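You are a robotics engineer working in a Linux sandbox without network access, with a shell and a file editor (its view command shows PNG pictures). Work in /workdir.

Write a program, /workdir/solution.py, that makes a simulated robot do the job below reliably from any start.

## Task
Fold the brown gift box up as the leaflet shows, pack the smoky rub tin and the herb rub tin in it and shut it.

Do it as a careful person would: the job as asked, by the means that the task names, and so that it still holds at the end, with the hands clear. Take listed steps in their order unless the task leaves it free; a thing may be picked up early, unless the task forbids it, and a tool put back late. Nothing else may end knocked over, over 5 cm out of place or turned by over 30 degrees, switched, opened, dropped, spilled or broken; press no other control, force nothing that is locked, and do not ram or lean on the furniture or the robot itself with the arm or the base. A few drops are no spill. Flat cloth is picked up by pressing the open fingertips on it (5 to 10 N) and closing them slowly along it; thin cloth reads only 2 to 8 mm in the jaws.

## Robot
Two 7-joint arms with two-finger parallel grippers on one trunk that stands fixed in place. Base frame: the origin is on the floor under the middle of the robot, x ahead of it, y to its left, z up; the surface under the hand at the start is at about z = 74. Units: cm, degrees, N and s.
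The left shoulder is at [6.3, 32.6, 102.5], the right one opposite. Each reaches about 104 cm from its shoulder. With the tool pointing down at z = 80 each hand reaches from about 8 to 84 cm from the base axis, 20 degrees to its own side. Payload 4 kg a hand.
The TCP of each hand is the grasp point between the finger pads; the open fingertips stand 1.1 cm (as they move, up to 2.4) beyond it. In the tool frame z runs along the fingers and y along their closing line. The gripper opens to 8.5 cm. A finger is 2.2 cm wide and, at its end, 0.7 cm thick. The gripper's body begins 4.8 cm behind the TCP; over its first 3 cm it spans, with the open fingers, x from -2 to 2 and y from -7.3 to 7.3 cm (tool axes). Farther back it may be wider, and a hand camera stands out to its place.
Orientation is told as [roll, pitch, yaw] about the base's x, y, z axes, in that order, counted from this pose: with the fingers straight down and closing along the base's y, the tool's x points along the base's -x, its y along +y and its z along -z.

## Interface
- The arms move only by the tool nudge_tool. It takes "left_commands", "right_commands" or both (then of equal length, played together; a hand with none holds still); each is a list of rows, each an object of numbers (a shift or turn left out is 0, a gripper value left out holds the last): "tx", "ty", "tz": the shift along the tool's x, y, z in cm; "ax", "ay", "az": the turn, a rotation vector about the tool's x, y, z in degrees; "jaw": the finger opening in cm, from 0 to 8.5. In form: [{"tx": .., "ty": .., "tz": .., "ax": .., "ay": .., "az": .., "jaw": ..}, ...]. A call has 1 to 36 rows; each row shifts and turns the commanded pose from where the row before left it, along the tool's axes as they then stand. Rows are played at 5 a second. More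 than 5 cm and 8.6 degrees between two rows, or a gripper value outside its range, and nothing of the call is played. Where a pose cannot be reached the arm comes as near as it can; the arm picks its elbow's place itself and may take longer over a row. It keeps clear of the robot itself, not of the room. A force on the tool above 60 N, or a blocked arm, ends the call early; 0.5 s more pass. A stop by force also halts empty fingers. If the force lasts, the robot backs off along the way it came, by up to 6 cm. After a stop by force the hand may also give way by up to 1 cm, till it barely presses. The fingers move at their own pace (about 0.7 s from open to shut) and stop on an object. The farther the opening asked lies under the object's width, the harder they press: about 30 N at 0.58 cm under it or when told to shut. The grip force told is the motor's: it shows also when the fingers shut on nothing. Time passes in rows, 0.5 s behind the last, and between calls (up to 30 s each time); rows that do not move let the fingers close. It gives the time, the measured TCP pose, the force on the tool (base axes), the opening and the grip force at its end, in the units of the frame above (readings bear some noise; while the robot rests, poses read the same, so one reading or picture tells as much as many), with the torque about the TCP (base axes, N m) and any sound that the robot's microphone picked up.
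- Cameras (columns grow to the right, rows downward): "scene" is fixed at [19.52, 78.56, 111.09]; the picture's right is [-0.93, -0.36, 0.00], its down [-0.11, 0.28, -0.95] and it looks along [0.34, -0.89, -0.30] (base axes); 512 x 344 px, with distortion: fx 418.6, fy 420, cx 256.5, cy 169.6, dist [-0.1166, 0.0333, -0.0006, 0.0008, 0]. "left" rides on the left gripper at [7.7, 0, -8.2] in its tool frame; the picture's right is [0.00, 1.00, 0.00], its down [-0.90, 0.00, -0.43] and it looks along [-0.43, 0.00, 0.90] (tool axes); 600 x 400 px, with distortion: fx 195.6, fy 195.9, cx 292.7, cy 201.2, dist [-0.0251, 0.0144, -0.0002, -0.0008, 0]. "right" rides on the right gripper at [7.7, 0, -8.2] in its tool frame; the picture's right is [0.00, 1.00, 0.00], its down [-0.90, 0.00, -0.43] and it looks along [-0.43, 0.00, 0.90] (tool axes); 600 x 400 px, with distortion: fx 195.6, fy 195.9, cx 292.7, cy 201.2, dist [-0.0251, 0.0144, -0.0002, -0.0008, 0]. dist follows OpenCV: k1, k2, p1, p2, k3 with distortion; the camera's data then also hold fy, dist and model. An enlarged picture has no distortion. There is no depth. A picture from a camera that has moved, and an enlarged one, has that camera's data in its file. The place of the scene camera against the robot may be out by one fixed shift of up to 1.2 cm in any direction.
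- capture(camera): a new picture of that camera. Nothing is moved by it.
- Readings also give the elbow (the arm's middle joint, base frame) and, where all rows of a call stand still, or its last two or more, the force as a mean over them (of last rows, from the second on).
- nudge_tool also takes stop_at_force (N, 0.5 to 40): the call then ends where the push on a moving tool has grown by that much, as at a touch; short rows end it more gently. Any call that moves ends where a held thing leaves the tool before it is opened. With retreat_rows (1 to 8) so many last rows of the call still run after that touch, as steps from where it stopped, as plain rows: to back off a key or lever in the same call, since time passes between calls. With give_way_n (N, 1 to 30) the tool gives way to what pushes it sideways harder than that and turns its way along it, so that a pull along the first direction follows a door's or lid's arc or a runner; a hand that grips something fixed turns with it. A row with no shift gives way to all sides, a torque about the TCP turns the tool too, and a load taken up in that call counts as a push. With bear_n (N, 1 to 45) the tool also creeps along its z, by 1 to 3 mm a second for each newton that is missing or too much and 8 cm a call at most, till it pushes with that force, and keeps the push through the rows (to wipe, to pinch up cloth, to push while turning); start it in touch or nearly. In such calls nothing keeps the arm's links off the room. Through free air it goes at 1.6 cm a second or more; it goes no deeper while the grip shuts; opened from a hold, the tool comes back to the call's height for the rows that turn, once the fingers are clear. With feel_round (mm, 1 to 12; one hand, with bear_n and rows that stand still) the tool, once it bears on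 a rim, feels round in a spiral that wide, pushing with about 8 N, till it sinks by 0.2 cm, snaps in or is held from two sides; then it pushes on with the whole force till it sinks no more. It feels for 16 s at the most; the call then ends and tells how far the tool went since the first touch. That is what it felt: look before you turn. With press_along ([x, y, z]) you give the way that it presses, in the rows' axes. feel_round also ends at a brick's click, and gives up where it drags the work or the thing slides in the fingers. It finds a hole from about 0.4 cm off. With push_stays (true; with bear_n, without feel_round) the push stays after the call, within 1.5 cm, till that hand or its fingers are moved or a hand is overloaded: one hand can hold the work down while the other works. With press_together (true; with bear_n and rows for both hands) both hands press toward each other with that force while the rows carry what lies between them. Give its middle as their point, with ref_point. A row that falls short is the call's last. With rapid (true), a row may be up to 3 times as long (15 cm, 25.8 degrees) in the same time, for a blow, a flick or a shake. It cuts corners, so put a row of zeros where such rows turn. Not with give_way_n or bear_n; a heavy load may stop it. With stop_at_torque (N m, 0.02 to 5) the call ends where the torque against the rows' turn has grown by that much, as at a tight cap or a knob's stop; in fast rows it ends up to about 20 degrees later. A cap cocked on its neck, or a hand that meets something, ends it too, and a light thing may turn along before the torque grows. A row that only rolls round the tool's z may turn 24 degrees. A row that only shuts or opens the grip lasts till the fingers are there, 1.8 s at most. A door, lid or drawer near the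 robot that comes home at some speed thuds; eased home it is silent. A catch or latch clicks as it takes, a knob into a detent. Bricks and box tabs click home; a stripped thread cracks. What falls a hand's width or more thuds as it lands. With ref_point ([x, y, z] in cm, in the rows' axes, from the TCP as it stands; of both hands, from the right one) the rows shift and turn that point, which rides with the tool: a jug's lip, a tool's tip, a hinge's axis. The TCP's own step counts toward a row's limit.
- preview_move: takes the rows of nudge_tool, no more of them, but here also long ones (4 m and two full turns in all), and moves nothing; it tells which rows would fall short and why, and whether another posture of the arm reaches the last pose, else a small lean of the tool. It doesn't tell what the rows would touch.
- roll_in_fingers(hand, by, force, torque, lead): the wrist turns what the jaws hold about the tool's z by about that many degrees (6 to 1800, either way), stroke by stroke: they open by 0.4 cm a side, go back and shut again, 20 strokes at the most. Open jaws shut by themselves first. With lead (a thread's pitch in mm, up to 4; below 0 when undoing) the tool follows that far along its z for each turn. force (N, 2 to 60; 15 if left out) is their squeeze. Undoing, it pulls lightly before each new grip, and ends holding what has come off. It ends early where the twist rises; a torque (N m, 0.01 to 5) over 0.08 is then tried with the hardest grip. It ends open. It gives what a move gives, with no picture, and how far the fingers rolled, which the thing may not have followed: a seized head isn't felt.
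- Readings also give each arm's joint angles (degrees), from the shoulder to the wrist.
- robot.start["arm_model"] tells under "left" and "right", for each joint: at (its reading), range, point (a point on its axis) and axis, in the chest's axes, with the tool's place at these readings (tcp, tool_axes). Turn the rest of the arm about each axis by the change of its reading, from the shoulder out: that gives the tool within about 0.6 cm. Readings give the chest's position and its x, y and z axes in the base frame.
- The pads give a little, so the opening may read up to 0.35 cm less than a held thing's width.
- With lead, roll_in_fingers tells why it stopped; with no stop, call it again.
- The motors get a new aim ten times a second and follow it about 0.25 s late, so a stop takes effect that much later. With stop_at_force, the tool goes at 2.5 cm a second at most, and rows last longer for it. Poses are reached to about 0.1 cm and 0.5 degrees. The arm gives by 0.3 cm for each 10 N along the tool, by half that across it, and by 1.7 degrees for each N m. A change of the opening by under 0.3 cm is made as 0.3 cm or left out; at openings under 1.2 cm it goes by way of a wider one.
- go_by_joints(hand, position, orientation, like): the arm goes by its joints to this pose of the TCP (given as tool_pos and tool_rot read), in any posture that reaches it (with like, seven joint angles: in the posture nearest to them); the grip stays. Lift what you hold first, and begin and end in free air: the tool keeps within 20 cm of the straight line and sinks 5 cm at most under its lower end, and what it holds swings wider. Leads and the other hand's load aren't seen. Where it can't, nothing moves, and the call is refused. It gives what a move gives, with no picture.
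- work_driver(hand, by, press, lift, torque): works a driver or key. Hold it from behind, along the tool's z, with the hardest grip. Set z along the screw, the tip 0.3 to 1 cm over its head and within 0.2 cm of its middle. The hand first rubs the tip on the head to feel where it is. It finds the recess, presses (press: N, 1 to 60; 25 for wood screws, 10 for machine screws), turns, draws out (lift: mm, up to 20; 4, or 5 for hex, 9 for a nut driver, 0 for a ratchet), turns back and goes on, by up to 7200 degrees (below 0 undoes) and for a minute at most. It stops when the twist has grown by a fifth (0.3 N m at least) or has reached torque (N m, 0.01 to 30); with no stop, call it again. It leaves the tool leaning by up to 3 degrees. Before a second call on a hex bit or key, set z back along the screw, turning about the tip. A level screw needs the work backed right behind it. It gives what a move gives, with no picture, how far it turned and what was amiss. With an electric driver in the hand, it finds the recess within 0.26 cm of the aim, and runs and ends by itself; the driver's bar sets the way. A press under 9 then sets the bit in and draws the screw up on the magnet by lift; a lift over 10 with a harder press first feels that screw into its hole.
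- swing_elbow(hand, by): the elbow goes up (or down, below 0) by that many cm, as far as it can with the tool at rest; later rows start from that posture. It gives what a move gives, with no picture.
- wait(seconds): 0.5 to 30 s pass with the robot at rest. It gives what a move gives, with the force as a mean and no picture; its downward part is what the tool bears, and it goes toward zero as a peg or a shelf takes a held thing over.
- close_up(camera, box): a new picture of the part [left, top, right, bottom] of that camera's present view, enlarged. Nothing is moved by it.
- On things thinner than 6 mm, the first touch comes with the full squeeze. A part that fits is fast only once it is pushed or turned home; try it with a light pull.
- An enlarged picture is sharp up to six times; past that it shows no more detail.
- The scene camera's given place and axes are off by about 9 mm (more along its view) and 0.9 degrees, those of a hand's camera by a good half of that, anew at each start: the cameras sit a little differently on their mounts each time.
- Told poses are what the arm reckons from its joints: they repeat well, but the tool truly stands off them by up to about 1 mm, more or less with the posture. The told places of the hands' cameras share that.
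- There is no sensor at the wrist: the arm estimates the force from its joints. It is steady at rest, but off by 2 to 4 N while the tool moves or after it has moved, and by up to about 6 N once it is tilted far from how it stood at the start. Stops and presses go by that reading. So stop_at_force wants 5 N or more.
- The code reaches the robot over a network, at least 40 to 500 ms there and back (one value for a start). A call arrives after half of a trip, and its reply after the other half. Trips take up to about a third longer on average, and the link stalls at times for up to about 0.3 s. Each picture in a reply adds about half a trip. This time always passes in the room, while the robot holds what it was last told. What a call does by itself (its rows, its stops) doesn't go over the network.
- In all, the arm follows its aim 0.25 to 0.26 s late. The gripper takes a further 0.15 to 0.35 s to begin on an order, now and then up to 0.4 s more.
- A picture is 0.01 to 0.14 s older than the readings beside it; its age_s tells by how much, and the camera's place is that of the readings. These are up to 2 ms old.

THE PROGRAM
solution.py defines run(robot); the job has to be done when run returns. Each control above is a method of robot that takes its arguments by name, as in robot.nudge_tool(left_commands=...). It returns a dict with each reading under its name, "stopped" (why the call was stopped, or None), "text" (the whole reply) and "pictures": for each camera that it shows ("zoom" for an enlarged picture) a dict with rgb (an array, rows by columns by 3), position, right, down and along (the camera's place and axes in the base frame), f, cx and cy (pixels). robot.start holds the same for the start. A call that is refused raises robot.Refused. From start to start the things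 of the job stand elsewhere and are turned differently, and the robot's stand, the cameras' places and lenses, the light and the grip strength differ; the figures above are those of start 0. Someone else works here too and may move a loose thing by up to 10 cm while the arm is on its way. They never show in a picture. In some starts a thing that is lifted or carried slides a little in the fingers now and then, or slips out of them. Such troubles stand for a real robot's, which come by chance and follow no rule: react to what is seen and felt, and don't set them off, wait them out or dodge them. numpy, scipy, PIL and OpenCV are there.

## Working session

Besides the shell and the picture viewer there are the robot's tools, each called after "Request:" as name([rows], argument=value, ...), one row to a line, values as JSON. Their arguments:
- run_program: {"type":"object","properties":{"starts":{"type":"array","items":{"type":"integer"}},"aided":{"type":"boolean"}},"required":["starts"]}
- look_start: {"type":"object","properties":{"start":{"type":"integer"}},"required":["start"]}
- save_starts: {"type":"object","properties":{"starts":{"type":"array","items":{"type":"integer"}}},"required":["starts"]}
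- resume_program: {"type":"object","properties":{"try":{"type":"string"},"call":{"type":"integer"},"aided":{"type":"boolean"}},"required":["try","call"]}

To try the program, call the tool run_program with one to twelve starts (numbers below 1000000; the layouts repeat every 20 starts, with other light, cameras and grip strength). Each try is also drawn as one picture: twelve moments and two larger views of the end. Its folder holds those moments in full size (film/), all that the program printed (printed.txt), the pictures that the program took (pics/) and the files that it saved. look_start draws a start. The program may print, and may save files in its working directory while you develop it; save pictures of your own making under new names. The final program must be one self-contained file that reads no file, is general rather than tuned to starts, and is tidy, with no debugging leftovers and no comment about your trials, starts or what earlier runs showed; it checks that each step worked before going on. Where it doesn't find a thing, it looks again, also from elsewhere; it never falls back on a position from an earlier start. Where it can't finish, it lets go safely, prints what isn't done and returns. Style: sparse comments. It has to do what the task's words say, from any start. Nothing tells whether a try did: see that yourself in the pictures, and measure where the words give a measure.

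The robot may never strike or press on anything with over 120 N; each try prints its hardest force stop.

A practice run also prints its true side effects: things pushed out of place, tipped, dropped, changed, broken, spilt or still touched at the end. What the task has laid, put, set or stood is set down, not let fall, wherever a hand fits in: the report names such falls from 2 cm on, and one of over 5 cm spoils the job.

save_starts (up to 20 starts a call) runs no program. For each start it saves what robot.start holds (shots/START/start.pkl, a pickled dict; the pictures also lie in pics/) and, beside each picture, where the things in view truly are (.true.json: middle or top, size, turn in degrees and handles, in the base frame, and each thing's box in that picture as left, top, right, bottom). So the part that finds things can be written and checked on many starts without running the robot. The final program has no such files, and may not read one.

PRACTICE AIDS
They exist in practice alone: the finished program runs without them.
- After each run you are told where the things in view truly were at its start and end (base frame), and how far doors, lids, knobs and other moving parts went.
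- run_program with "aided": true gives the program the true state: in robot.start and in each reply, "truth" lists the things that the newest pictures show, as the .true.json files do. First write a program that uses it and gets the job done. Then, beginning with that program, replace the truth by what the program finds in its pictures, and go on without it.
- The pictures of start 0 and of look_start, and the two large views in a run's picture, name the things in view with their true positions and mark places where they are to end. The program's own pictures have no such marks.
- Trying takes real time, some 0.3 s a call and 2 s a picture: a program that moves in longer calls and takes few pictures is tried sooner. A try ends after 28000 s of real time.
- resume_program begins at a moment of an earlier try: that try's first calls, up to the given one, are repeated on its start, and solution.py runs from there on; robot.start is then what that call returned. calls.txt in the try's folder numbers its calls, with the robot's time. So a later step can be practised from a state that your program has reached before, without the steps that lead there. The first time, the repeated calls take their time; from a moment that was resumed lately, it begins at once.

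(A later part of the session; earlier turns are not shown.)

```bash
cd /workdir; cat src/d_moves.py src/e_sides.py
```

```text
def along(angle, end=FRONT):
    """Up a front or back wall that is folded by this angle."""
    return np.array([0, end * cos(angle), sin(angle)])


def inward(angle, end=FRONT):
    return np.array([0, -end * sin(angle), cos(angle)])


def on_wall(x, height, angle, off=0.0, end=FRONT):
    return np.array([x, end * HALF_DEPTH, CARD / 2]) + along(angle, end) * height + inward(angle, end) * off


def lean(x=0.0, y=0.0):
    return unit([math.tan(math.radians(x)), math.tan(math.radians(y)), 1])


def touching(box, point, normal, up, camera, step, jaw=0.0, card=CARD / 2):
    """The pose in which the fingertips just touch a panel through this point."""
    pose, normal = box.pose(point, up, camera, jaw, step), unit(box.vector(normal))
    corner = np.abs(normal @ pose.R[:, :2]) @ (1.1, PAD + jaw / 2)
    return pose.but(normal * (card + corner))


class Handle(NamedTuple):
    """Where a hand clamps the front wall, which serves as the blank's handle."""
    hand: str
    camera: np.ndarray
    x: float = 0.0
    height: float = 1.8
    cant: float = 0.0

    def pose(self, box, angle, jaw=0.0, step=SLOW):
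        return box.pose(on_wall(self.x, self.height, angle), along(angle) * cos(self.cant) + X * sin(self.cant), self.camera, jaw, step)

    def clamps(self, arms):
        return 0.1 < arms.width(self.hand) < 0.7


def edge_pusher(box, handle, angle, into, z=0.0, step=CREEP):
    """The outer finger's pad against the front wall's edge."""
    pad = on_wall(handle.x, WALL, angle) + (0, into, z - CARD / 2)
    return box.pose(pad - along(-6) * 2, inward(-6), handle.camera, 4.0, step)


def anchor(box, handle, bearing, camera, z, step=FAST):
    """Shut fingers on the floor, leaning away."""
    away = np.array([sin(bearing), cos(bearing), 0])
    return touching(box, (handle.x / 5, 2.6, CARD / 2 + z), Z, Z * cos(33) + away * sin(33), np.cross(away, Z) * camera, step)


def lift_front_wall(arms, box, handle, bearing, side):
    """One hand holds the floor down; the other pushes on the flat wall's edge, so that friction lifts it, and clamps it."""
    hand, other = handle.hand, OTHER[handle.hand]
    holder = lambda z, step: anchor(box, handle, bearing, side, z, step)
    pusher = lambda *args: edge_pusher(box, handle, *args)
    arms.move({other: [holder(0.4, EASY), holder(-1.9, CREEP)], hand: [pusher(0, -1.2, 0.6, EASY), pusher(0, -1.2, -0.05)]})
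    arms.go(hand, pusher(0, 0.2, -0.2), pusher(0, 1.6, -0.2))
    arms.go(hand, *[pusher(angle, 1.6, 0, SLOW) for angle in (0, 4, 12, 20, 28, 34)], pusher(20, 0.8, 0, SLOW), pusher(0, -0.5, 0, SLOW))
    # The wall now stands a little open, so that its edge comes to lie well up the pad.
    arms.go(hand, pusher(7, 1.5, -0.65), *[pusher(angle, 1.5, -0.65, SLOW) for angle in range(15, 48, 8)])
    arms.go(hand, pusher(60, 1.2, -1.6), handle.pose(box, 84, 3.7, CREEP).but(box.vector((0, 1.7, 0.6))))
    arms.go(hand, *[handle.pose(box, 84, 0, CREEP)] * 4)
    arms.go(other, holder(1, EASY), holder(1, FAST).backed(12))


def overfold(arms, box, handle):
    """Card springs back by half, so the wall is folded far past upright. A short release lets the blank lie down."""
    arms.go(handle.hand, *[handle.pose(box, angle) for angle in range(95, 136, 8)],
            *[handle.pose(box, angle, step=EASY) for angle in range(122, 69, -13)])
    arms.go(handle.hand, *[handle.pose(box, 70, 1.5)] * 2)
    arms.go(handle.hand, *[handle.pose(box, 70)] * 3)


def carry(arms, handle, frames):
    arms.go(handle.hand, *[handle.pose(frame, 74, step=0.9).but(Z * 0.8) for frame in frames], handle.pose(frames[-1], 70))


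def over_handle(box, handle, angle):
    return handle.pose(box, max(angle, 76), 4.0)._replace(tip=box.point(on_wall(handle.x, handle.height + 1.2, angle) - Z * 1.2)).backed(6)


def take_handle(arms, box, handle, angle):
    arms.go(handle.hand, over_handle(box, handle, angle).backed(-6, step=EASY))
    arms.go(handle.hand, *[handle.pose(box, max(angle, 76))] * 4)


def drop_handle(arms, box, handle, angle=72):
    open_jaws = handle.pose(box, angle, 3.0, EASY)
    arms.go(handle.hand, handle.pose(box, angle), open_jaws, open_jaws)
    arms.go(handle.hand, open_jaws.backed(7))


def lid_grip(box, x, wall, lid, step=SLOW, jaw=0.0, depth=1.8):
    """Jaws over the tuck and on the lid; both angles are taken from the table."""
    return box.pose(on_wall(x, WALL, wall, end=BACK) + along(lid, BACK) * (LID - depth), along(lid, BACK), -X, jaw, step)


def lid_reach(box):
    return box.pose((3, 18.6, 8.0), along(18, BACK), -X, 8.0, EASY).backed(1.4)


def clamp_lid(arms, box, handle):
    """The handle tips the blank, so that the other hand's jaws get round the lid."""
    hand, other = handle.hand, OTHER[handle.hand]
    reach = lid_reach(box.of(other))
    arms.travel(other, reach.backed(12, step=FAST))
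    arms.go(hand, *[handle.pose(box, angle, step=EASY).but(Z * lift) for angle, lift in ((55, 2), (40, 4), (28, 5))])
    arms.go(other, reach)
    arms.go(other, *[reach.backed(-1.4, jaw=0.0)] * 3)


def fold_back_wall(arms, box, handle):
    """The lid serves as the crank that folds the back wall far over."""
    hand, other = handle.hand, OTHER[handle.hand]
    crank = lambda *args: lid_grip(box.of(other), 3, *args)
    offer = lambda angle, lift: handle.pose(box, angle, step=EASY).but(Z * lift)
    arms.move({hand: [offer(45, 3), offer(65, 1), offer(80, 0)], other: [crank(38, 45)]})
    arms.go(other, crank(50, 60), crank(65, 75), crank(80, 88))
    arms.move({other: [crank(95, 92), crank(110, 92), crank(125, 94), crank(135, 96)], hand: [handle.pose(box, 60)]})
    arms.go(other, crank(150, 98), crank(162, 98, CREEP), crank(162, 98, CREEP).but(-Z * 2.2))
    arms.move({other: [crank(140, 98), crank(120, 95), crank(100, 85), crank(90, 70)], hand: [handle.pose(box, 60)] * 8 + [handle.pose(box, 75)]})
    free = crank(90, 70, EASY, 3.0)
    arms.go(other, free, free)
    arms.go(other, free.backed(9))


def side_holder(hand):
    """The handle that leans away from the side at which this hand works."""
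    return Handle(OTHER[hand], -X, -2.6, 2.2, -28)


def fold_ear(arms, hand, box, end, last=162):
    """The back ears stand bent outward by the overfold, and their wall gives way to the push."""
    start, give = (-40, 8) if end == BACK else (0, 0)

    def finger(angle, step=EASY, gap=0.0):
        wall = 90 + give * min(0, cos(angle))
        point = on_wall(EAR_X + 3.6 * cos(angle), 1.5, wall, 3.6 * sin(angle), end)
        normal = X * sin(angle) - inward(wall, end) * cos(angle)
        up = lean(np.interp(angle, [60, 150], [45, 30]), np.interp(angle, [0, 90, 150], [20, 0, -15] if end == BACK else [-6, 0, 5]))
        return touching(box, point + normal * gap, normal, up, turn(up, 15 * box.side) @ -Y, step)

    first = finger(start - 15, gap=0.8)
    arms.travel(hand, first.backed(9, step=FAST), 10)
    arms.go(hand, first, *[finger(angle, EASY if angle < 100 else SLOW) for angle in (*range(start, last - 5, 20), last)])
    arms.go(hand, *[finger(angle) for angle in range(last - 20, 60, -20)], finger(70, gap=1.0), finger(70, FAST, 1.0).backed(8))


def wedge(box, x, z, step=FAST):
    return box.pose((x, -1.0, z), lean(56, -8), -X, 0, step)


def raise_side(arms, hand, box, handle, rigid, y=-1.0):
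    """The handle tips the blank so that the fingers get under the side flap, which they then lift."""
    def finger(reach, angle, tilt, roll=0, step=EASY):
        point = (SIDE_X + reach * cos(angle), y, CARD / 2 + reach * sin(angle))
        up = lean(tilt, -14)
        return touching(box, point, (sin(angle), 0, -cos(angle)), up, turn(up, -roll) @ -X, step)

    level = handle.pose(box, 90 if rigid else 80)
    M, pivot = turn(box.vector(Y) * box.side, -11), box.point((-SIDE_X, 0, 0))
    tipped = level._replace(tip=pivot + M @ (level.tip - pivot) + Z * 0.2, R=M @ level.R)
    arms.travel(hand, wedge(box, 24, 8), 12)
    arms.move({handle.hand: [level, tipped], hand: [wedge(box, 22.5, 1.25, EASY)]})
    arms.go(hand, wedge(box, 17.8, 1.25, SLOW))
    arms.go(handle.hand, level, handle.pose(box, 90).but(-Z * 0.5))
    arms.go(hand, finger(9.2, 22, 56), finger(8.8, 40, 56), finger(6, 55, 56), finger(4.5, 72, 52), finger(4.5, 92, 45, 0, SLOW))
    arms.go(hand, finger(4.5, 88, 45, 45), finger(4.5, 88, 45, 90), finger(8.5, 91, 40, 90))


def rolling(box, angle, step=SLOW, y=-1.0):
    """One finger keeps the outer wall up while the other one holds the inner wall at this angle to it."""
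    strip, reach, tilt = min(85, angle * 0.78), np.interp(angle, [90, 145], [3.4, 4.3]), np.interp(angle, [0, 90, 160], [35, 25, 0])
    hinge = np.array([SIDE_X - 0.69 * sin(strip), y, 5.66 + 0.69 * cos(strip)])
    normal, across = np.array([cos(angle), 0, sin(angle)]), np.array([cos(tilt), 0, -sin(tilt)])
    point = hinge + reach * np.array([-sin(angle), 0, cos(angle)]) + normal * CARD / 2 + across * PAD * (across @ normal > 0)
    jaw = (SIDE_X + CARD / 2 + 0.1 - point[0]) / cos(tilt) if angle >= 90 else np.interp(angle, [0, 90], [2, 4.9])
    up = np.array([sin(tilt), 0, cos(tilt)]) * cos(14) - Y * sin(14)
    return box.pose(point + across * jaw / 2, up, np.cross(up, across), jaw, step)


def roll_inner_wall(arms, hand, box):
    arms.go(hand, rolling(box, 0, EASY), *[rolling(box, angle) for angle in range(15, 91, 15)])
    arms.go(hand, *[rolling(box, angle, CREEP) for angle in range(100, 151, 10)])


def lock_inner_wall(arms, hand, box):
    """The jaws rise as they close, which eases the tab over the floor; then they draw it down into its slot."""
    def jaws(z, jaw, step):
        return box.pose((8.0, -1.0, z), lean(0, -14), Y, jaw, step)

    near, arms.heard = rolling(box, 158, CREEP), ''
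    arms.go(hand, near, near)
    arms.go(hand, jaws(2.4, 0.55, 0.2), jaws(3.3, 0.55, 0.15))
    for depth in (0.7, 0.0, -0.6):
        arms.go(hand, jaws(depth, 0.55, CREEP))
        if 'click' in arms.heard:
            break
    home = arms.width(hand) < 1.2
    arms.go(hand, jaws(1.6, 0.55, CREEP), *[jaws(1.6, 3, EASY)] * 2)
    arms.go(hand, jaws(1.6, 3, EASY).backed(8))
    return home
```

```bash
cd /workdir; cat src/f_lid.py src/g_plan.py
```

```text
def lid_way(angle):
    """Along the lid or its tuck, tipped forward from upright by this angle."""
    return along(90 + angle, BACK)


def lid_face(angle):
    return -inward(90 + angle, BACK)


def on_lid(x, reach, angle):
    return on_wall(x, WALL, 90, end=BACK) + lid_way(angle) * reach


def lid_corner(box, angle, jaw=0.0, step=SLOW, cant=42):
    """Jaws on the lid's corner, between the tuck and a wing."""
    return box.pose(on_lid(4.0, LID - 1.6, angle), lid_way(angle) * cos(cant) + X * sin(cant), X, jaw, step)


def over_lid(box, angle):
    return lid_corner(box, -12, 6.5, FAST)._replace(tip=lid_corner(box, angle).tip).backed(9)


def take_lid(arms, hand, box, angle):
    reach = over_lid(box.of(hand), angle).backed(-8, step=EASY)
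    arms.go(hand, reach, reach.but(jaw=3.0))
    arms.go(hand, *[lid_corner(box.of(hand), -12)] * 4)


def drop_lid(arms, hand, box, angle):
    free = lid_corner(box.of(hand), angle, 3.0, EASY)
    arms.go(hand, free.but(jaw=0.0), free, free)
    arms.go(hand, free.backed(9))


def fold_wing(arms, hand, box, lid=-12, last=172):
    box = box.of(hand)

    def finger(angle, step=EASY, gap=0.0):
        point = on_lid(WING_X + 3.3 * cos(angle), 6.0, lid) - lid_face(lid) * 3.3 * sin(angle)
        normal = X * sin(angle) + lid_face(lid) * cos(angle)
        up = lid_way(lid) * cos(58) + X * sin(58) - lid_face(lid) * np.interp(angle, [0, 160], [0, 0.25])
        return touching(box, point + normal * gap, normal, up, turn(up, 35 * box.side) @ -Y, step)

    first = finger(-5, gap=1.2)
    arms.travel(hand, first.backed(7, step=FAST), 16)
    arms.go(hand, first, *[finger(angle, EASY if angle < 100 else SLOW) for angle in (*range(0, last - 5, 20), last)])
    arms.go(hand, *[finger(angle) for angle in range(last - 20, 70, -20)], finger(80, gap=1.0), finger(80, FAST, 1.0).backed(8))


def tuck_grip(box, lid, tuck, jaw=0.0, step=SLOW, cant=20):
    way_up = lid_way(lid + tuck)
    return box.pose(on_lid(0.5, LID, lid) + way_up * 1.3, way_up * cos(cant) + X * sin(cant), X, jaw, step)


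def carry_by_lid(arms, hand, frames):
    arms.go(hand, *[lid_corner(frame.of(hand), -12).but(Z * 0.3) for frame in frames], lid_corner(frames[-1].of(hand), -12))


def take_tuck(arms, hand, box):
    loose = lid_corner(box.of(hand), -15, 1.8, EASY)
    arms.go(hand, loose, loose, tuck_grip(box.of(hand), -15, 0, 1.8))
    arms.go(hand, *[tuck_grip(box.of(hand), -15, 0)] * 3)


def bend_tuck(arms, hand, box, last=112):
    """The tuck is bent no farther than need be, for its spring keeps the lid shut. Then it draws the lid half down."""
    grip = lambda *args: tuck_grip(box.of(hand), *args)
    arms.go(hand, *[grip(-15 - tuck / 9, tuck).but(-Z * 0.2) for tuck in range(14, last + 1, 14)])
    arms.go(hand, *[grip(lid, np.interp(lid, [-20, 20, 58], [90, 55, 28])).but(-Z * 0.2) for lid in range(-20, 59, 13)])
    free = grip(28, 52, 3.0, EASY)
    arms.go(hand, grip(43, 40), grip(28, 52), free, free)
    arms.go(hand, free.backed(6))


def backstop(box, gap, step):
    return touching(box, (2, HALF_DEPTH + gap, 4.2), Y, (0.82, 0.42, 0.38), -Y, step)


def tucking(box, lid, tuck, step=SLOW, gap=0.0, jaw=4.5, reach=3.2):
    """The front finger is on the tuck; the rear one stands over the lid."""
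    face = lid_face(lid + tuck)
    point = on_lid(2, LID, lid) + lid_way(lid + tuck) * reach + face * (CARD / 2 + gap)
    below = reach * sin(tuck) - CARD / 2 * cos(tuck) + CARD / 2 + 0.2
    tilt = max(0, lid - 90 + math.degrees(math.asin(min(1, below / jaw))))
    across = np.array([0, cos(tilt), sin(tilt)])
    return box.pose(point + across * jaw / 2, (0, -sin(tilt), cos(tilt)), -X, jaw, step)


def tuck_in(arms, hand, box):
    box, other = box.of(OTHER[hand]), OTHER[hand]
    arms.travel(other, backstop(box, 1.8, FAST).backed(5), 14)
    arms.go(other, backstop(box, 1.8, EASY), backstop(box, 0, SLOW))
    arms.travel(hand, tucking(box, 26, 55, FAST, 2.5), 22)
    arms.go(hand, *[tucking(box, *angles) for angles in ((26, 55), (36, 65), (44, 78), (50, 92))])
    arms.go(hand, *[tucking(box, *angles) for angles in ((53, 104), (55, 116))])
    arms.go(hand, *[tucking(box, *angles, CREEP) for angles in ((61, 116), (67, 113))])
    press = lambda y, z, step=SLOW: box.pose((2, y, z), Z, -X, 4.5, step)
    arms.go(hand, press(-3.3, 7.3), press(-4.0, 6.6), press(-4.0, 5.3))
    arms.go(hand, press(-4.0, 8), press(-4.0, 14, FAST))
    arms.go(other, backstop(box, 1.5, EASY), backstop(box, 1.5, FAST).backed(10))


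def tin_grip(hand, place, height, jaw, step=FAST):
    """The jaws stand aslant, as they have room only across the box's corner."""
    return Pose(np.array([*place[:2], TABLE + height]), turn(Z, -SIDE[hand] * 48) @ DOWN, jaw, step)


def take_tin(arms, hand, place):
    arms.go(hand, tin_grip(hand, place, 4, 8), tin_grip(hand, place, 0.8, 8, EASY))
    arms.go(hand, *[tin_grip(hand, place, 0.8, 4.3, EASY)] * 3)


def holds_tin(arms, hand):
    return 4.65 < arms.width(hand) < 5.4


def set_tin(arms, hand, place, floor, jaw):
    arms.go(hand, tin_grip(hand, place, floor + 2, 4.3, EASY), tin_grip(hand, place, floor + 0.75, 4.3, CREEP))
    arms.go(hand, *[tin_grip(hand, place, floor + 0.75, jaw, EASY)] * 3)
    arms.go(hand, tin_grip(hand, place, 9, jaw, EASY))


STANDING = {'front wall': 70, 'back wall': 87, 'lid': -25, 'left back ear': -39, 'right back ear': -39}
TRAY = {'front wall': 90, 'back wall': 90, 'lid': -27,
        **{f'{hand} {name}': angle for hand in HANDS
           for name, angle in (('outer wall', 90), ('wall top', 79), ('inner wall', 100), ('front ear', 90), ('back ear', 90))}}


class Plan(NamedTuple):
    """Who lifts the front wall and how, and the places to which the blank is carried for its back wall, sides and lid."""
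    handle: Handle
    bearing: float
    camera: int
    to_back: list
    to_sides: list
    closer: str
    to_lid: list
    parking: dict


def stretch(arms, hand, poses):
    """By how much these poses are too far from the shoulder or too near to it."""
    shoulder = arms.linkage[hand].forward(Linkage.EASY_POSTURE)[2][1]
    reach = np.linalg.norm([pose.tcp - pose.R[:, 2] * 31 - shoulder for pose in poses], axis=1)
    return max(0, reach.max() - 67, 31 - reach.min())


def free_frames(bench, card, frames):
    """In which frames the floor lies on the table and the card is clear of what else stands there."""
    return ((bench.at(bench.inside, placed(frames, PANELS['floor'][1])).min(1) > 1)
            & (bench.at(bench.clear, placed(frames, card.points[::3])).min(1) > 1.5))


def station(bench, card, wish, strain):
    """The free frame near the one wished for in which the arms work with ease."""
    frames = around(wish, 26, 2, 0, 1)
    frames = frames[free_frames(bench, card, frames)]
    away = np.hypot(frames[:, 0] - wish.x, (frames[:, 1] - wish.y) / 2)
    best = math.inf, None
    for i in np.argsort(away):
        if away[i] < best[0]:
            best = min(best, (away[i] + 3 * strain(Frame(*frames[i])), Frame(*frames[i])), key=lambda one: one[0])
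    return best


def route(bench, card, start, end):
    """Frames from start to end, moved aside wherever the card would sweep over something."""
    swing = wrap(end.yaw - start.yaw)
    n = math.ceil(max(abs(swing) / 8, math.dist(start[:2], end[:2]) / 2.5, 1))
    frames, aside = [start], np.zeros(2)
    for t in np.arange(1, n) / n:
        straight = Frame(start.x + (end.x - start.x) * t, start.y + (end.y - start.y) * t, start.yaw + swing * t)
        near = around(straight, 12, 1, 0, 1)
        near = near[free_frames(bench, card, near)]
        if len(near):
            shifts = near[:, :2] - straight[:2]
            aside = shifts[(np.linalg.norm(shifts, axis=1) + np.linalg.norm(shifts - aside, axis=1) / 2).argmin()]
        frames.append(Frame(straight.x + aside[0], straight.y + aside[1], straight.yaw))
    return frames + [end]


def plan_lift(arms, hand, frames):
    """How this hand takes the front wall, and how the other one leans out of its way."""
    box, other, plans = frames[0], OTHER[hand], []
    for camera in (X, -X):
        handle = Handle(hand, camera, 2.5 * SIDE[hand])
        poses = [edge_pusher(box, handle, 0, -1), handle.pose(box, 85, 4.0)]
        room = arms.linkage[hand].room([*poses, *[handle.pose(frame, 74) for frame in frames[::2]]])
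        for bearing in range(-90, 91, 15):
            for side in (1, -1):
                holder = anchor(box, handle, bearing, side, 0)
                gap = min(clearance(holder, pose) for pose in poses)
                apart = (holder.backed(33).tip - poses[1].backed(33).tip)[1] * SIDE[hand]
                if gap > 0.5 and apart > 8:
                    both = min(room, arms.linkage[other].solve(holder)[1])
                    plans.append((min(both, 20) + 6 * min(gap, 3) + apart / 6, handle, bearing, side))
    return max(plans, key=lambda one: one[0], default=(-math.inf, None, 0, 0))


def plan_parking(arms, bench, tins, swept):
    """New places for the tins that lie where the card will sweep, and how far they go; None if there is no room."""
    places = bench.points[::2, ::2].reshape(-1, 3)
    places = places[(bench.at(bench.inside, places) > 4.5) & (bench.at(bench.clear, places) > 8)]
    distance = spatial.cKDTree(swept[:, :2]).query
    places, parking = places[distance(places[:, :2])[0] > 6.5], {}
    for name, place in tins.items():
        if distance(place[:2])[0] < 5.5:
            others = [parking.get(other, tins[other]) for other in tins if other != name]
            hand = tin_hand(tins, name)
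            for near in places[np.argsort(np.linalg.norm(places - place, axis=1))]:
                if all(math.dist(near[:2], other[:2]) > 11 for other in others) and stretch(arms, hand, [tin_grip(hand, near, 0, 8)]) == 0:
                    parking[name] = near
                    break
            else:
                return None
    return parking


def tin_hand(tins, name):
    return 'left' if tins[name][1] >= max(place[1] for place in tins.values()) else 'right'


def make_plan(arms, bench, box, tins):
    flat, standing, tray = Card({'front wall': 70}), Card(STANDING), Card(TRAY)

    def back_strain(hand, frame):
        handle, crank = Handle(hand, X, 2.5 * SIDE[hand]), frame.of(OTHER[hand])
        return (stretch(arms, hand, [handle.pose(frame, angle) for angle in (28, 135)])
                + stretch(arms, OTHER[hand], [lid_reach(crank).backed(12), lid_grip(crank, 3, 162, 98), lid_grip(crank, 3, 90, 70).backed(9)]))

    def side_strain(frame):
        return sum(stretch(arms, hand, [wedge(frame.of(hand), 24, 1), rolling(frame.of(hand), 150), over_lid(frame.of(hand), -27),
                                        side_holder(OTHER[hand]).pose(frame.of(OTHER[hand]), 76)]) for hand in HANDS)

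    def lid_strain(hand, frame):
        return (stretch(arms, hand, [lid_corner(frame.of(hand), -12), tuck_grip(frame.of(hand), 58, 28), tucking(frame.of(OTHER[hand]), 67, 113)])
                + stretch(arms, OTHER[hand], [backstop(frame.of(OTHER[hand]), 0, FAST)]))

    closings = [(*station(bench, tray, Frame(46, -21 * SIDE[hand], 270 + 45 * SIDE[hand]), lambda f: lid_strain(hand, f)), hand) for hand in HANDS]
    _, closing, closer = min(closings, key=lambda one: one[0] - SIDE[one[2]])
    plans = []
    for shift in (0, 5, 10, 15):
        side_cost, sides = station(bench, standing, Frame(48, -2 - shift, 270), side_strain)
        for hand in HANDS:
            back_cost, back = station(bench, flat, Frame(44, -4 * SIDE[hand] - shift, 270 + 78 * SIDE[hand]), lambda f: back_strain(hand, f))
            if not (back and sides and closing):
                continue
            to_back, to_sides = route(bench, flat, box, back), route(bench, standing, back, sides)
            lanes = grid((-37, -8), (37, 6), 2, 0).reshape(-1, 3)
            swept = [placed(np.array(frames)[:, :3], points[::2]).reshape(-1, 3)
                     for frames, points in (([box], Card({}).points), (to_back, flat.points), (to_sides, standing.points), ([sides], lanes))]
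            parking = plan_parking(arms, bench, tins, np.concatenate(swept))
            ease, handle, bearing, camera = plan_lift(arms, hand, to_back + to_sides)
            if handle and parking is not None:
                cost = side_cost + back_cost + shift / 2 + 4 * len(parking) + abs(wrap(back.yaw - box.yaw)) / 10 - ease
                plans.append((cost, Plan(handle, bearing, camera, to_back, to_sides, closer, route(bench, tray, sides, closing), parking)))
    if not plans:
        raise Failed('there is no room on the table to fold the box')
    return min(plans, key=lambda one: one[0])[1]
```

```bash
cd /workdir; cat dev/aid.py dev/mk.sh dev/at.sh dev/sheet.py dev/vis.py dev/loc.py dev/x1.py dev/x6.py dev/x5.py dev/x4.py dev/x3.py dev/x2.py; cat tmp/p1.py
```

```text
# ---------------- dev helpers
import builtins, time as _time
_log = None
def log(*a):
    global _log
    if LOCAL: builtins.print(*a); return
    if _log is None: _log = open('log.txt', 'w')
    builtins.print(*a, file=_log); _log.flush()
LOCAL = globals().get('LOCAL', False)
TRUTH = {}
def _take(rep):
    for t in rep.get('truth', []): TRUTH[t['name'].replace('brown gift box ', '')] = t
_note = Arms.note
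def _note2(self, reply):
    _note(self, reply); _take(reply)
    if not LOCAL and 'click' in reply['text']: log('  TEXT', [l for l in reply['text'].split('\n') if 'click' in l])
    if reply['stopped']: log('  STOP', reply['stopped'][:90])
    if not LOCAL:
        for k in reply:
            if k not in self.robot.start and k != 'truth' and 'stop' not in k and 'joints allow' not in k and 'mean force' not in k: log('  KEY', k, reply[k])
Arms.note = _note2
def true_frame():
    b = TRUTH['brown gift box']; return Frame(b['centre'][0], b['centre'][1], b['yaw'])
_shown = {}
def _new(key, v, tol):
    if key in _shown and np.abs(np.subtract(v, _shown[key])).max() < tol: return False
    _shown[key] = v; return True
def angles(full=False):
    b = TRUTH['brown gift box']
    if full: _shown.clear()
    for n, t in TRUTH.items():
        if 'now' in t: _shown.setdefault(n, 0)
    out = [f"{''.join(w[0] for w in n.split()).upper()}={t['now']:.0f}" for n, t in TRUTH.items() if 'now' in t and _new(n, t['now'], 1.8)]
    if _new('box', [*b['centre'], b['yaw'] / 5, b['tilt'] / 5], 0.25): out.append(f"box({b['centre'][0]:.1f},{b['centre'][1]:.1f},{b['centre'][2] - 74.15:.1f}) {b['yaw']:.0f} t{b['tilt']}")
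    return ' '.join(out)
def say(arms, tag, *views, **kw):
    L = arms.reading
    if not LOCAL: _take(arms.robot.start) if not TRUTH else 0
    out = []
    for h in HANDS:
        e = np.linalg.norm(arms.measured(h, arms.aim[h].jaw).tip - arms.aim[h].tip); F = arms.force(h); q = np.array(L[h + '_joint angles']); lim = arms.linkage[h].limits
        s = [f"F{','.join(str(round(v)) for v in F)}"] * bool(_new(h + 'F', F, 5)) + [f'w{arms.width(h):.2f}'] * bool(_new(h + 'w', arms.width(h), .1)) + [f'e{e:.1f}'] * bool(e > .6)
        s += [f'q{j + 1}={q[j]:.0f}' for j in range(7) if min(q[j] - lim[j, 0], lim[j, 1] - q[j]) < 8] + [f'q{np.round(q).astype(int)}'] * JOINTS
        if s: out.append(h[0].upper() + ':' + ' '.join(s))
    log(f"{''.join(w[:4] for w in tag.rstrip('0123456789').split('_')) + tag[len(tag.rstrip('0123456789')):]} {L['t']:.0f}s", angles(), *out, arms.heard, *(['|', arms.robot.hits()] if LOCAL else []))
    arms.heard = ''
    if LOCAL:
        if views and SNAP: arms.robot.snap(tag, views, **kw)
    elif views and PICS: zoom(arms, kw.get('at', (0, 0, 4)), kw.get('half', 13))
JOINTS = False; SNAP = True; PICS = True
def zoom(arms, at, half, cam='scene'):
    c = arms.robot.start['pictures'].get(cam) if cam == 'scene' else None
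    if c is None:
        c = arms.robot.capture(camera=cam)['pictures'][cam]
        if cam == 'scene': arms.robot.start['pictures'][cam] = c
    d = true_frame().point(at) - c['position']; z = d @ c['along']
    u = c['cx'] + c['f'] * (d @ c['right']) / z; v = c['cy'] + c['f'] * (d @ c['down']) / z; k = c['f'] * half / z
    H, W = c['rgb'].shape[:2]
    _take(arms.robot.close_up(camera=cam, box=[max(0, u - k * 1.5), max(0, v - k), min(W, u + k * 1.5), min(H, v + k)]))

import sys as _sys
VIEW = {}
QUIET = ('travel', 'rise', 'rest')
_move = Arms.move
def _move2(self, paths, **k):
    f = _sys._getframe(1)
    if f.f_code.co_name == 'go': f = f.f_back
    name = f.f_code.co_name; n = _move2.count[name] = _move2.count.get(name, 0) + 1 if _move2.last == name else 1
    if name not in QUIET: _move2.last = name
    try: return _move(self, paths, **k)
    finally:
        if not LOCAL:
            with open('aims.txt', 'a') as out: out.write(repr((self.reading['t'], {h: [np.round(self.aim[h].tip, 4).tolist(), np.round(self.aim[h].R, 6).tolist(), float(self.aim[h].jaw)] for h in HANDS})) + '\n')
        if name not in QUIET:
            tag = f'{name}{n}'; v = VIEW.get(tag) or VIEW.get(name) or ((), {})
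            say(self, tag, *v[0], **v[1])
_move2.count = {}; _move2.last = None
Arms.move = _move2
def tin_at(n): return np.array(TRUTH[n + ' rub tin']['centre'])
def park(a, h, n, to):
    p = lambda xy, z, jaw, step: Pose(np.array([xy[0], xy[1], TABLE + z]), turn(Z, -SIDE[h] * 10) @ DOWN, jaw, step)
    c = tin_at(n); a.travel(h, p(c, 4, 8, FAST)); a.go(h, p(c, 0.7, 8, EASY)); a.go(h, *[p(c, 0.7, 4.5, EASY)] * 3)
    a.travel(h, p(to, 3, 4.5, FAST), 8); a.go(h, p(to, 0.7, 4.5, SLOW)); a.go(h, *[p(to, 0.7, 8, EASY)] * 2); a.rise(h, 8)
QUIET += ('park',)
def resumed(robot, **jaws):
    _take(robot.start); a = Arms(robot)
    for h in HANDS:
        j = jaws.get(h, 0.0 if a.width(h) < 0.6 else None); a.aim[h] = a.wanted[h] = a.measured(h, j)
        if 'AIMS' in globals() and abs(AIMS[0] - robot.start['t']) < .3: a.aim[h] = a.wanted[h] = Pose(np.array(AIMS[1][h][0]), np.array(AIMS[1][h][1]), AIMS[1][h][2])
    return a
#!/bin/bash
cd /workdir; cat src/*.py dev/aid.py "$@" > solution.py; python3 -m py_compile solution.py && rm -rf __pycache__
#!/bin/bash
# at.sh RUN SECONDS: prints the call to resume from and stores the aims
cd /workdir; python3 - "$@" <<'E'
import sys
A=[eval(l) for l in open(f'runs/{sys.argv[1]}/aims.txt')]; a=min(A,key=lambda a:abs(a[0]-float(sys.argv[2])))
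open('tmp/aims.py','w').write('AIMS = '+repr(a)+'\n'); print([l for l in open(f'runs/{sys.argv[1]}/calls.txt') if f' {a[0]:.1f} s' in l])
E
import sys,glob,numpy as np,cv2
from PIL import Image
d=sys.argv[1] if len(sys.argv)>1 and sys.argv[1]!='-' else sorted(glob.glob('/workdir/runs/*'))[-1]
cols=int(sys.argv[2]) if len(sys.argv)>2 else 3
sel=sys.argv[3] if len(sys.argv)>3 else ':'
fs=[f for f in sorted(glob.glob(d+'/pics/*.png')) if '000_' not in f]
fs=eval('fs['+sel+']') if ':' in sel else [fs[int(i)] for i in sel.split(',')]
W=int(sys.argv[4]) if len(sys.argv)>4 else 510
H=W*2//3
ims=[]
for f in fs:
    im=cv2.resize(np.array(Image.open(f).convert('RGB')),(W,H),interpolation=cv2.INTER_AREA)
    cv2.putText(im,f.split('/')[-1][:-4],(4,16),0,0.55,(255,255,0),1); ims.append(im)
while len(ims)%cols: ims.append(ims[0]*0)
Image.fromarray(np.vstack([np.hstack(ims[i:i+cols]) for i in range(0,len(ims),cols)])).save('/workdir/tmp/a.png'); print(d,len(fs))
exec(open('/workdir/dev/loc.py').read())
import json
from PIL import Image
class Fake:
    def __init__(s,st): s.start=st
def truth(n):
    seen={}
    for f in glob.glob(f'/workdir/shots/{n}/pics/*.true.json'):
        T=json.load(open(f)); T=T['things'] if isinstance(T,dict) and 'things' in T else T
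        for t in T: seen[t['name']]=t
    return seen
def draw(view,card,box,k=1):
    im=cv2.resize(view.rgb,None,fx=k,fy=k,interpolation=cv2.INTER_CUBIC); p,d,s=in_sight(view,card,box)
    for u in view.project(placed(np.array([box[:3]]),p)[0])[s]: cv2.circle(im,tuple(np.round(((u+.5)*k-.5)*8).astype(int)),6,(0,255,255),-1,cv2.LINE_AA,3)
    return im
def sheet(ims,cols,W=None):
    if W: ims=[cv2.resize(i,(W,W*ims[0].shape[0]//ims[0].shape[1]),interpolation=cv2.INTER_AREA) for i in ims]
    ims=list(ims)
    while len(ims)%cols: ims.append(ims[0]*0)
    Image.fromarray(np.vstack([np.hstack(ims[i:i+cols]) for i in range(0,len(ims),cols)])).save('/workdir/tmp/a.png')
SHOTS=list(range(20))+[29,49,69,89,109]
import sys,time,os,glob,pickle; sys.path.insert(0,'/workdir/dev'); os.chdir('/workdir/tmp')
from sim import Sim
LOCAL=True
for _f in sorted(glob.glob('/workdir/src/*.py'))+['/workdir/dev/aid.py']: exec(compile(open(_f).read(),_f,'exec'))
def fresh(**k):
    r=Sim(**k); TRUTH.clear(); _take(r.start); return r,Arms(r)
def keep(r,a,name): pickle.dump((r.save(),{h:tuple(a.aim[h]) for h in HANDS},r.o),open(f'/workdir/tmp/{name}.pk','wb'))
def again(name,**k):
    s,aim,o=pickle.load(open(f'/workdir/tmp/{name}.pk','rb')); o.update(k); r=Sim(**o); r.load(s); _take(r.start); a=Arms(r)
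    a.aim={h:Pose(*aim[h]) for h in HANDS}; a.wanted=dict(a.aim); return r,a
LAST = 165
def chain(a):
    P1, P2 = Frame(44, 4, 192), Frame(48, -10, 270)
    for h in HANDS: a.rest(h)
    if tin_at('herb')[1] > -42: park(a, 'right', 'herb', (44, -52))
    F = true_frame()
    handle, bearing, side = plan_front_wall(a, F, (P1, P2)); log(handle, bearing, side)
    lift_front_wall(a, F, handle, bearing, side)
    if not handle.clamps(a): raise Failed('no clamp')
    a.rest(OTHER[handle.hand]); first = P1 if handle.hand == 'left' else P2
    carry(a, handle, F, first); overfold(a, first, handle)
    if handle.hand == 'right':
        drop_handle(a, P2, handle); a.rest('right')
        handle = Handle('left', X, -2.5); take_handle(a, P2, handle); carry(a, handle, P2, P1)
    fold_back_wall(a, P1, handle)
    a.rest('right', 26)
    carry(a, handle, P1, P2)
    return handle, P2
def run(robot):
    global JOINTS, LAST
    _take(robot.start); a = Arms(robot); JOINTS = True
    LAST = {221: 155, 321: 165, 272: 172}.get(round(true_frame().yaw % 360), 165); log(LAST)
    VIEW.update({k: ((0,), dict(at=(0, 5, 8), half=20)) for k in ('lift_front_wall4', 'fold_back_wall2', 'fold_back_wall7', 'fold_back_wall10')})
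    try: chain(a)
    except Failed as e: log('FAILED', e)
def lidchain(a, F, P3=Frame(45, -21, 315)):
    take_lid(a, 'left', F, TRUTH['lid']['now']); fold_wing(a, 'right', F); drop_lid(a, 'left', F, -18); a.rest('left', 26)
    take_lid(a, 'right', F, TRUTH['lid']['now']); fold_wing(a, 'left', F); a.rest('left')
    bend_tuck(a, 'right', F, P3); tuck_in(a, 'right', P3)
    a.rest('left'); a.rest('right'); log(angles(True))
def run(robot):
    global JOINTS
    a = resumed(robot); F = true_frame()
    VIEW.update({k: ((0,), dict(at=(0, 0, 9), half=15)) for k in ('pack_tin3', 'fold_wing1', 'bend_tuck4', 'tuck_in3', 'tuck_in4', 'tuck_in7')})
    try:
        pack_tin(a, 'left', F, tin_at('smoky')); a.rest('left'); pack_tin(a, 'right', F, tin_at('herb')); log(F.local(tin_at('smoky')), F.local(tin_at('herb')))
        a.rest('right'); lidchain(a, true_frame())
    except Failed as e: log('FAILED', e)
def run(robot):
    a = resumed(robot); F = Frame(48.1, -9.6, -89)
    VIEW.update({k: ((0,), dict(at=(0, 0, 6), half=15)) for k in ('lock_inner_wall5',)})
    try:
        a.go('right', *[rolling(F, angle, CREEP) for angle in (142, 150)])
        lock_inner_wall(a, 'right', F)
        drop_handle(a, F, side_holder('right'), 88)
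        a.rest('right', 26); a.rest('left', 26); log(angles(True))
        if TRUTH['right outer wall']['now'] < 80: return
        for h in HANDS: a.aim[h] = a.wanted[h] = a.measured(h, a.aim[h].jaw)
        fold_side(a, 'left', true_frame())
        a.rest('right', 26); a.rest('left', 26); log(angles(True))
    except Failed as e: log('FAILED', e)
def run(robot):
    a = resumed(robot); box = Frame(44, 4, 192); H = Handle('left', X, -2.5)
    def crank(wall, lid, step=SLOW, jaw=0.0):
        return box.pose(on_wall(3, WALL, wall, end=BACK) + along(lid, BACK) * (LID - 1.6), along(lid, BACK), -X, jaw, step)
    a.go('left', H.pose(box, 60))
    a.go('right', crank(150, 98), crank(162, 98, CREEP))
    for push in (0.5, 1.0, 1.5, 2.0, 2.5, 3):
        a.go('right', crank(162, 98, CREEP).but(-Z * push)); log('   ', push, np.round(box.local(a.measured('right', 0).tip), 2), a.force('right'), TRUTH['back wall']['now'])
        if TRUTH['back wall']['now'] > 159 or a.force('right')[2] > 45: break
    zoom(a, (0, 3, 5), 14)
    a.move({'right': [crank(140, 98), crank(120, 95), crank(100, 90), crank(90, 90)], 'left': [H.pose(box, 60)] * 4 + [H.pose(box, 75)]})
    free = crank(90, 90, EASY, 3.0)
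    a.go('right', free, free); a.go('right', free.backed(9))
    for i in range(3): a.note(robot.wait(seconds=3)); say(a, 'wait')
    log(angles(True))
import pickle
def run(robot):
    _take(robot.start); a = Arms(robot); c = robot.start['pictures']['scene']; out = []
    C = np.array(c['position']); h = 'right'
    tip = np.array([42, -28, 92.]); d = tip + Z * 6 - C; d[2] = 0; d = unit(d)
    F = Frame(0, 0, 0, 0)
    def shot(tag, half=11, up=7):
        p = a.measured(h); q = p.tip - p.R[:, 2] * up - C; z = q @ c['along']
        u = c['cx'] + c['f'] * (q @ c['right']) / z; v = c['cy'] + c['f'] * (q @ c['down']) / z; k = c['f'] * half / z
        r = robot.close_up(camera='scene', box=[max(0, u - k * 1.2), max(0, v - k), min(512, u + k * 1.2), min(344, v + k)])
        out.append((tag, tuple(p), r['pictures']['zoom']))
    view = unit(tip + Z * 6 - C); up = unit(Z - view * (view @ Z))
    for jaw in (0, 4, 7):
        a.go(h, F.pose(tip, up, view, jaw)); a.go(h, *[F.pose(tip, up, view, jaw)] * 4); shot(f'jaw{jaw}')
    a.go(h, F.pose(tip, up, np.cross(view, up) * -1, 0)); a.go(h, *[a.aim[h]] * 4); shot('side')
    pickle.dump(out, open('g.pk', 'wb'))
POSTURE = {'left': [-6, 28, -38, 80, 17, 79, 148], 'right': [-10, 33, -46, 85, 24, 72, 142]}
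def home(a, h, y=26):
    a.note(a.robot.go_by_joints(hand=h, position=[48, -SIDE[h] * y, 102], orientation=[0, 0, 0], like=POSTURE[h]))
    a.aim[h] = a.wanted[h] = a.measured(h)
def trial(a, h, kind, dig, push, keep, roll=0, top=20, x=-2.5):
    F = true_frame(); log('--', kind, dig, push, keep, roll); o = OTHER[h]
    anchor = lambda z, step: touching(F, (x, 2.5, CARD / 2 + z), Z, lean(0, 22), X, step)
    def pusher(angle, into, z=0.0, step=CREEP):
        p = on_wall(x, WALL - into, angle) + Z * (z - CARD / 2)
        if kind == 'side': return F.pose(p - along(-roll) * -1.1, inward(roll), Y, 0, step)
        return F.pose(p - along(roll) * 1.5, inward(roll), X, 3.0, step)
    a.move({o: [anchor(2, FAST)], h: [pusher(0, -1, 2.5, FAST)] * 2})
    a.move({o: [anchor(0.3, EASY), anchor(-1.6, CREEP)], h: [pusher(0, -1, 0.6, EASY), pusher(0, -1, -0.1, CREEP)]}); say(a, 'dn')
    a.go(h, pusher(0, -.2, -0.1), pusher(0, 0.2, -dig), pusher(0, push, -dig)); say(a, 'push')
    a.go(h, pusher(0, push, 0), pusher(3, keep)); say(a, 'r3')
    a.go(h, pusher(6, keep), pusher(9, keep)); say(a, 'r9')
    a.go(h, pusher(14, keep), pusher(top, keep)); say(a, 'top')
    a.note(a.robot.wait(seconds=2)); say(a, 'wait')
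    a.go(h, pusher(10, keep), pusher(0, keep, .1), pusher(0, -1, .3, EASY))
    a.move({o: [anchor(2, EASY)], h: [pusher(0, -1, 2.5, EASY)]}); say(a, 'off')
def run(robot):
    _take(robot.start); a = Arms(robot)
    try:
        home(a, 'right', 34); home(a, 'left', 20)
        _take(robot.capture(camera='scene'))
        V = {43.56: [('side', 0.8, 1.3, 1.1), ('side', 0.2, 1.1, 1.1), ('side', 0.8, 0.9, 0.7), ('side', 0.8, 1.6, 1.5), ('side', 0.8, 1.3, 1.1, -4), ('side', 0.8, 1.3, 1.1, 4)],
             52.88: [('pad', 0.6, 1.3, 1.1, -7), ('pad', 0.2, 1.1, 1.1, -7), ('pad', 0.6, 0.9, 0.7, -7), ('pad', 0.6, 1.6, 1.5, -7), ('pad', 0.6, 1.3, 1.1, -12)]}
        for v in V[robot.start['left_tool_pos'][0]]:
            trial(a, 'left', *v)
    except Failed as e:
        log('FAILED', e)
exec(open('/workdir/dev/vis.py').read())
ims=[]
for n in SHOTS[:20]:
    st=pickle.load(open(f'/workdir/shots/{n}/start.pkl','rb')); a=Arms(Fake(st)); T=truth(n); b=T['brown gift box']; b=Frame(*b['centre'][:2],b['yaw'])
    V=[View(st['pictures'][h],np.zeros(6),a.spheres()) for h in HANDS]; t0=time.time()
    tins={k:np.array(T[k+' rub tin']['centre']) for k in ('smoky','herb')}
    B=Bench(V,b); im=np.zeros((*B.inside.shape,3),np.uint8)
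    for v in V:
        s,rgb=from_above(v,B.points,v.rgb); im[s]=rgb[s]
    im[np.abs(B.inside)<.6]=(0,255,0); im[(B.clear>0)&(B.clear<.8)]=(255,0,255)
    cell=lambda p:tuple(np.round((np.array(p[:2])-B.LOW)/B.STEP).astype(int)[::-1])
    try:
        P=make_plan(a,B,b,tins); r=lambda f:np.round(f[:3]).astype(int)
        print(n,round(b.yaw%360),P.handle.hand,int(P.handle.camera[0]),P.bearing,P.camera,round(plan_lift(a,P.handle.hand,P.to_back+P.to_sides)[0]),r(P.to_back[-1]),r(P.to_sides[-1]),P.closer,r(P.to_lid[-1]),{k:np.round(v[:2]).tolist() for k,v in P.parking.items()},round(time.time()-t0))
        for f,c,col in ((P.to_back[-1],Card({'front wall':70}),(0,0,255)),(P.to_sides[-1],Card(STANDING),(255,255,255)),(P.to_lid[-1],Card(TRAY),(0,0,0))):
            for p in placed(np.array([f[:3]]),c.points)[0]: cv2.circle(im,cell(p),0,col)
        for k,p in P.parking.items(): cv2.arrowedLine(im,cell(tins[k]),cell(p),(255,0,0),1)
    except Failed as e: print(n,e)
    ims.append(cv2.putText(im[::-1,::-1].copy(),str(n),(4,20),0,.7,(255,255,0),2))
sheet(ims,5)
```

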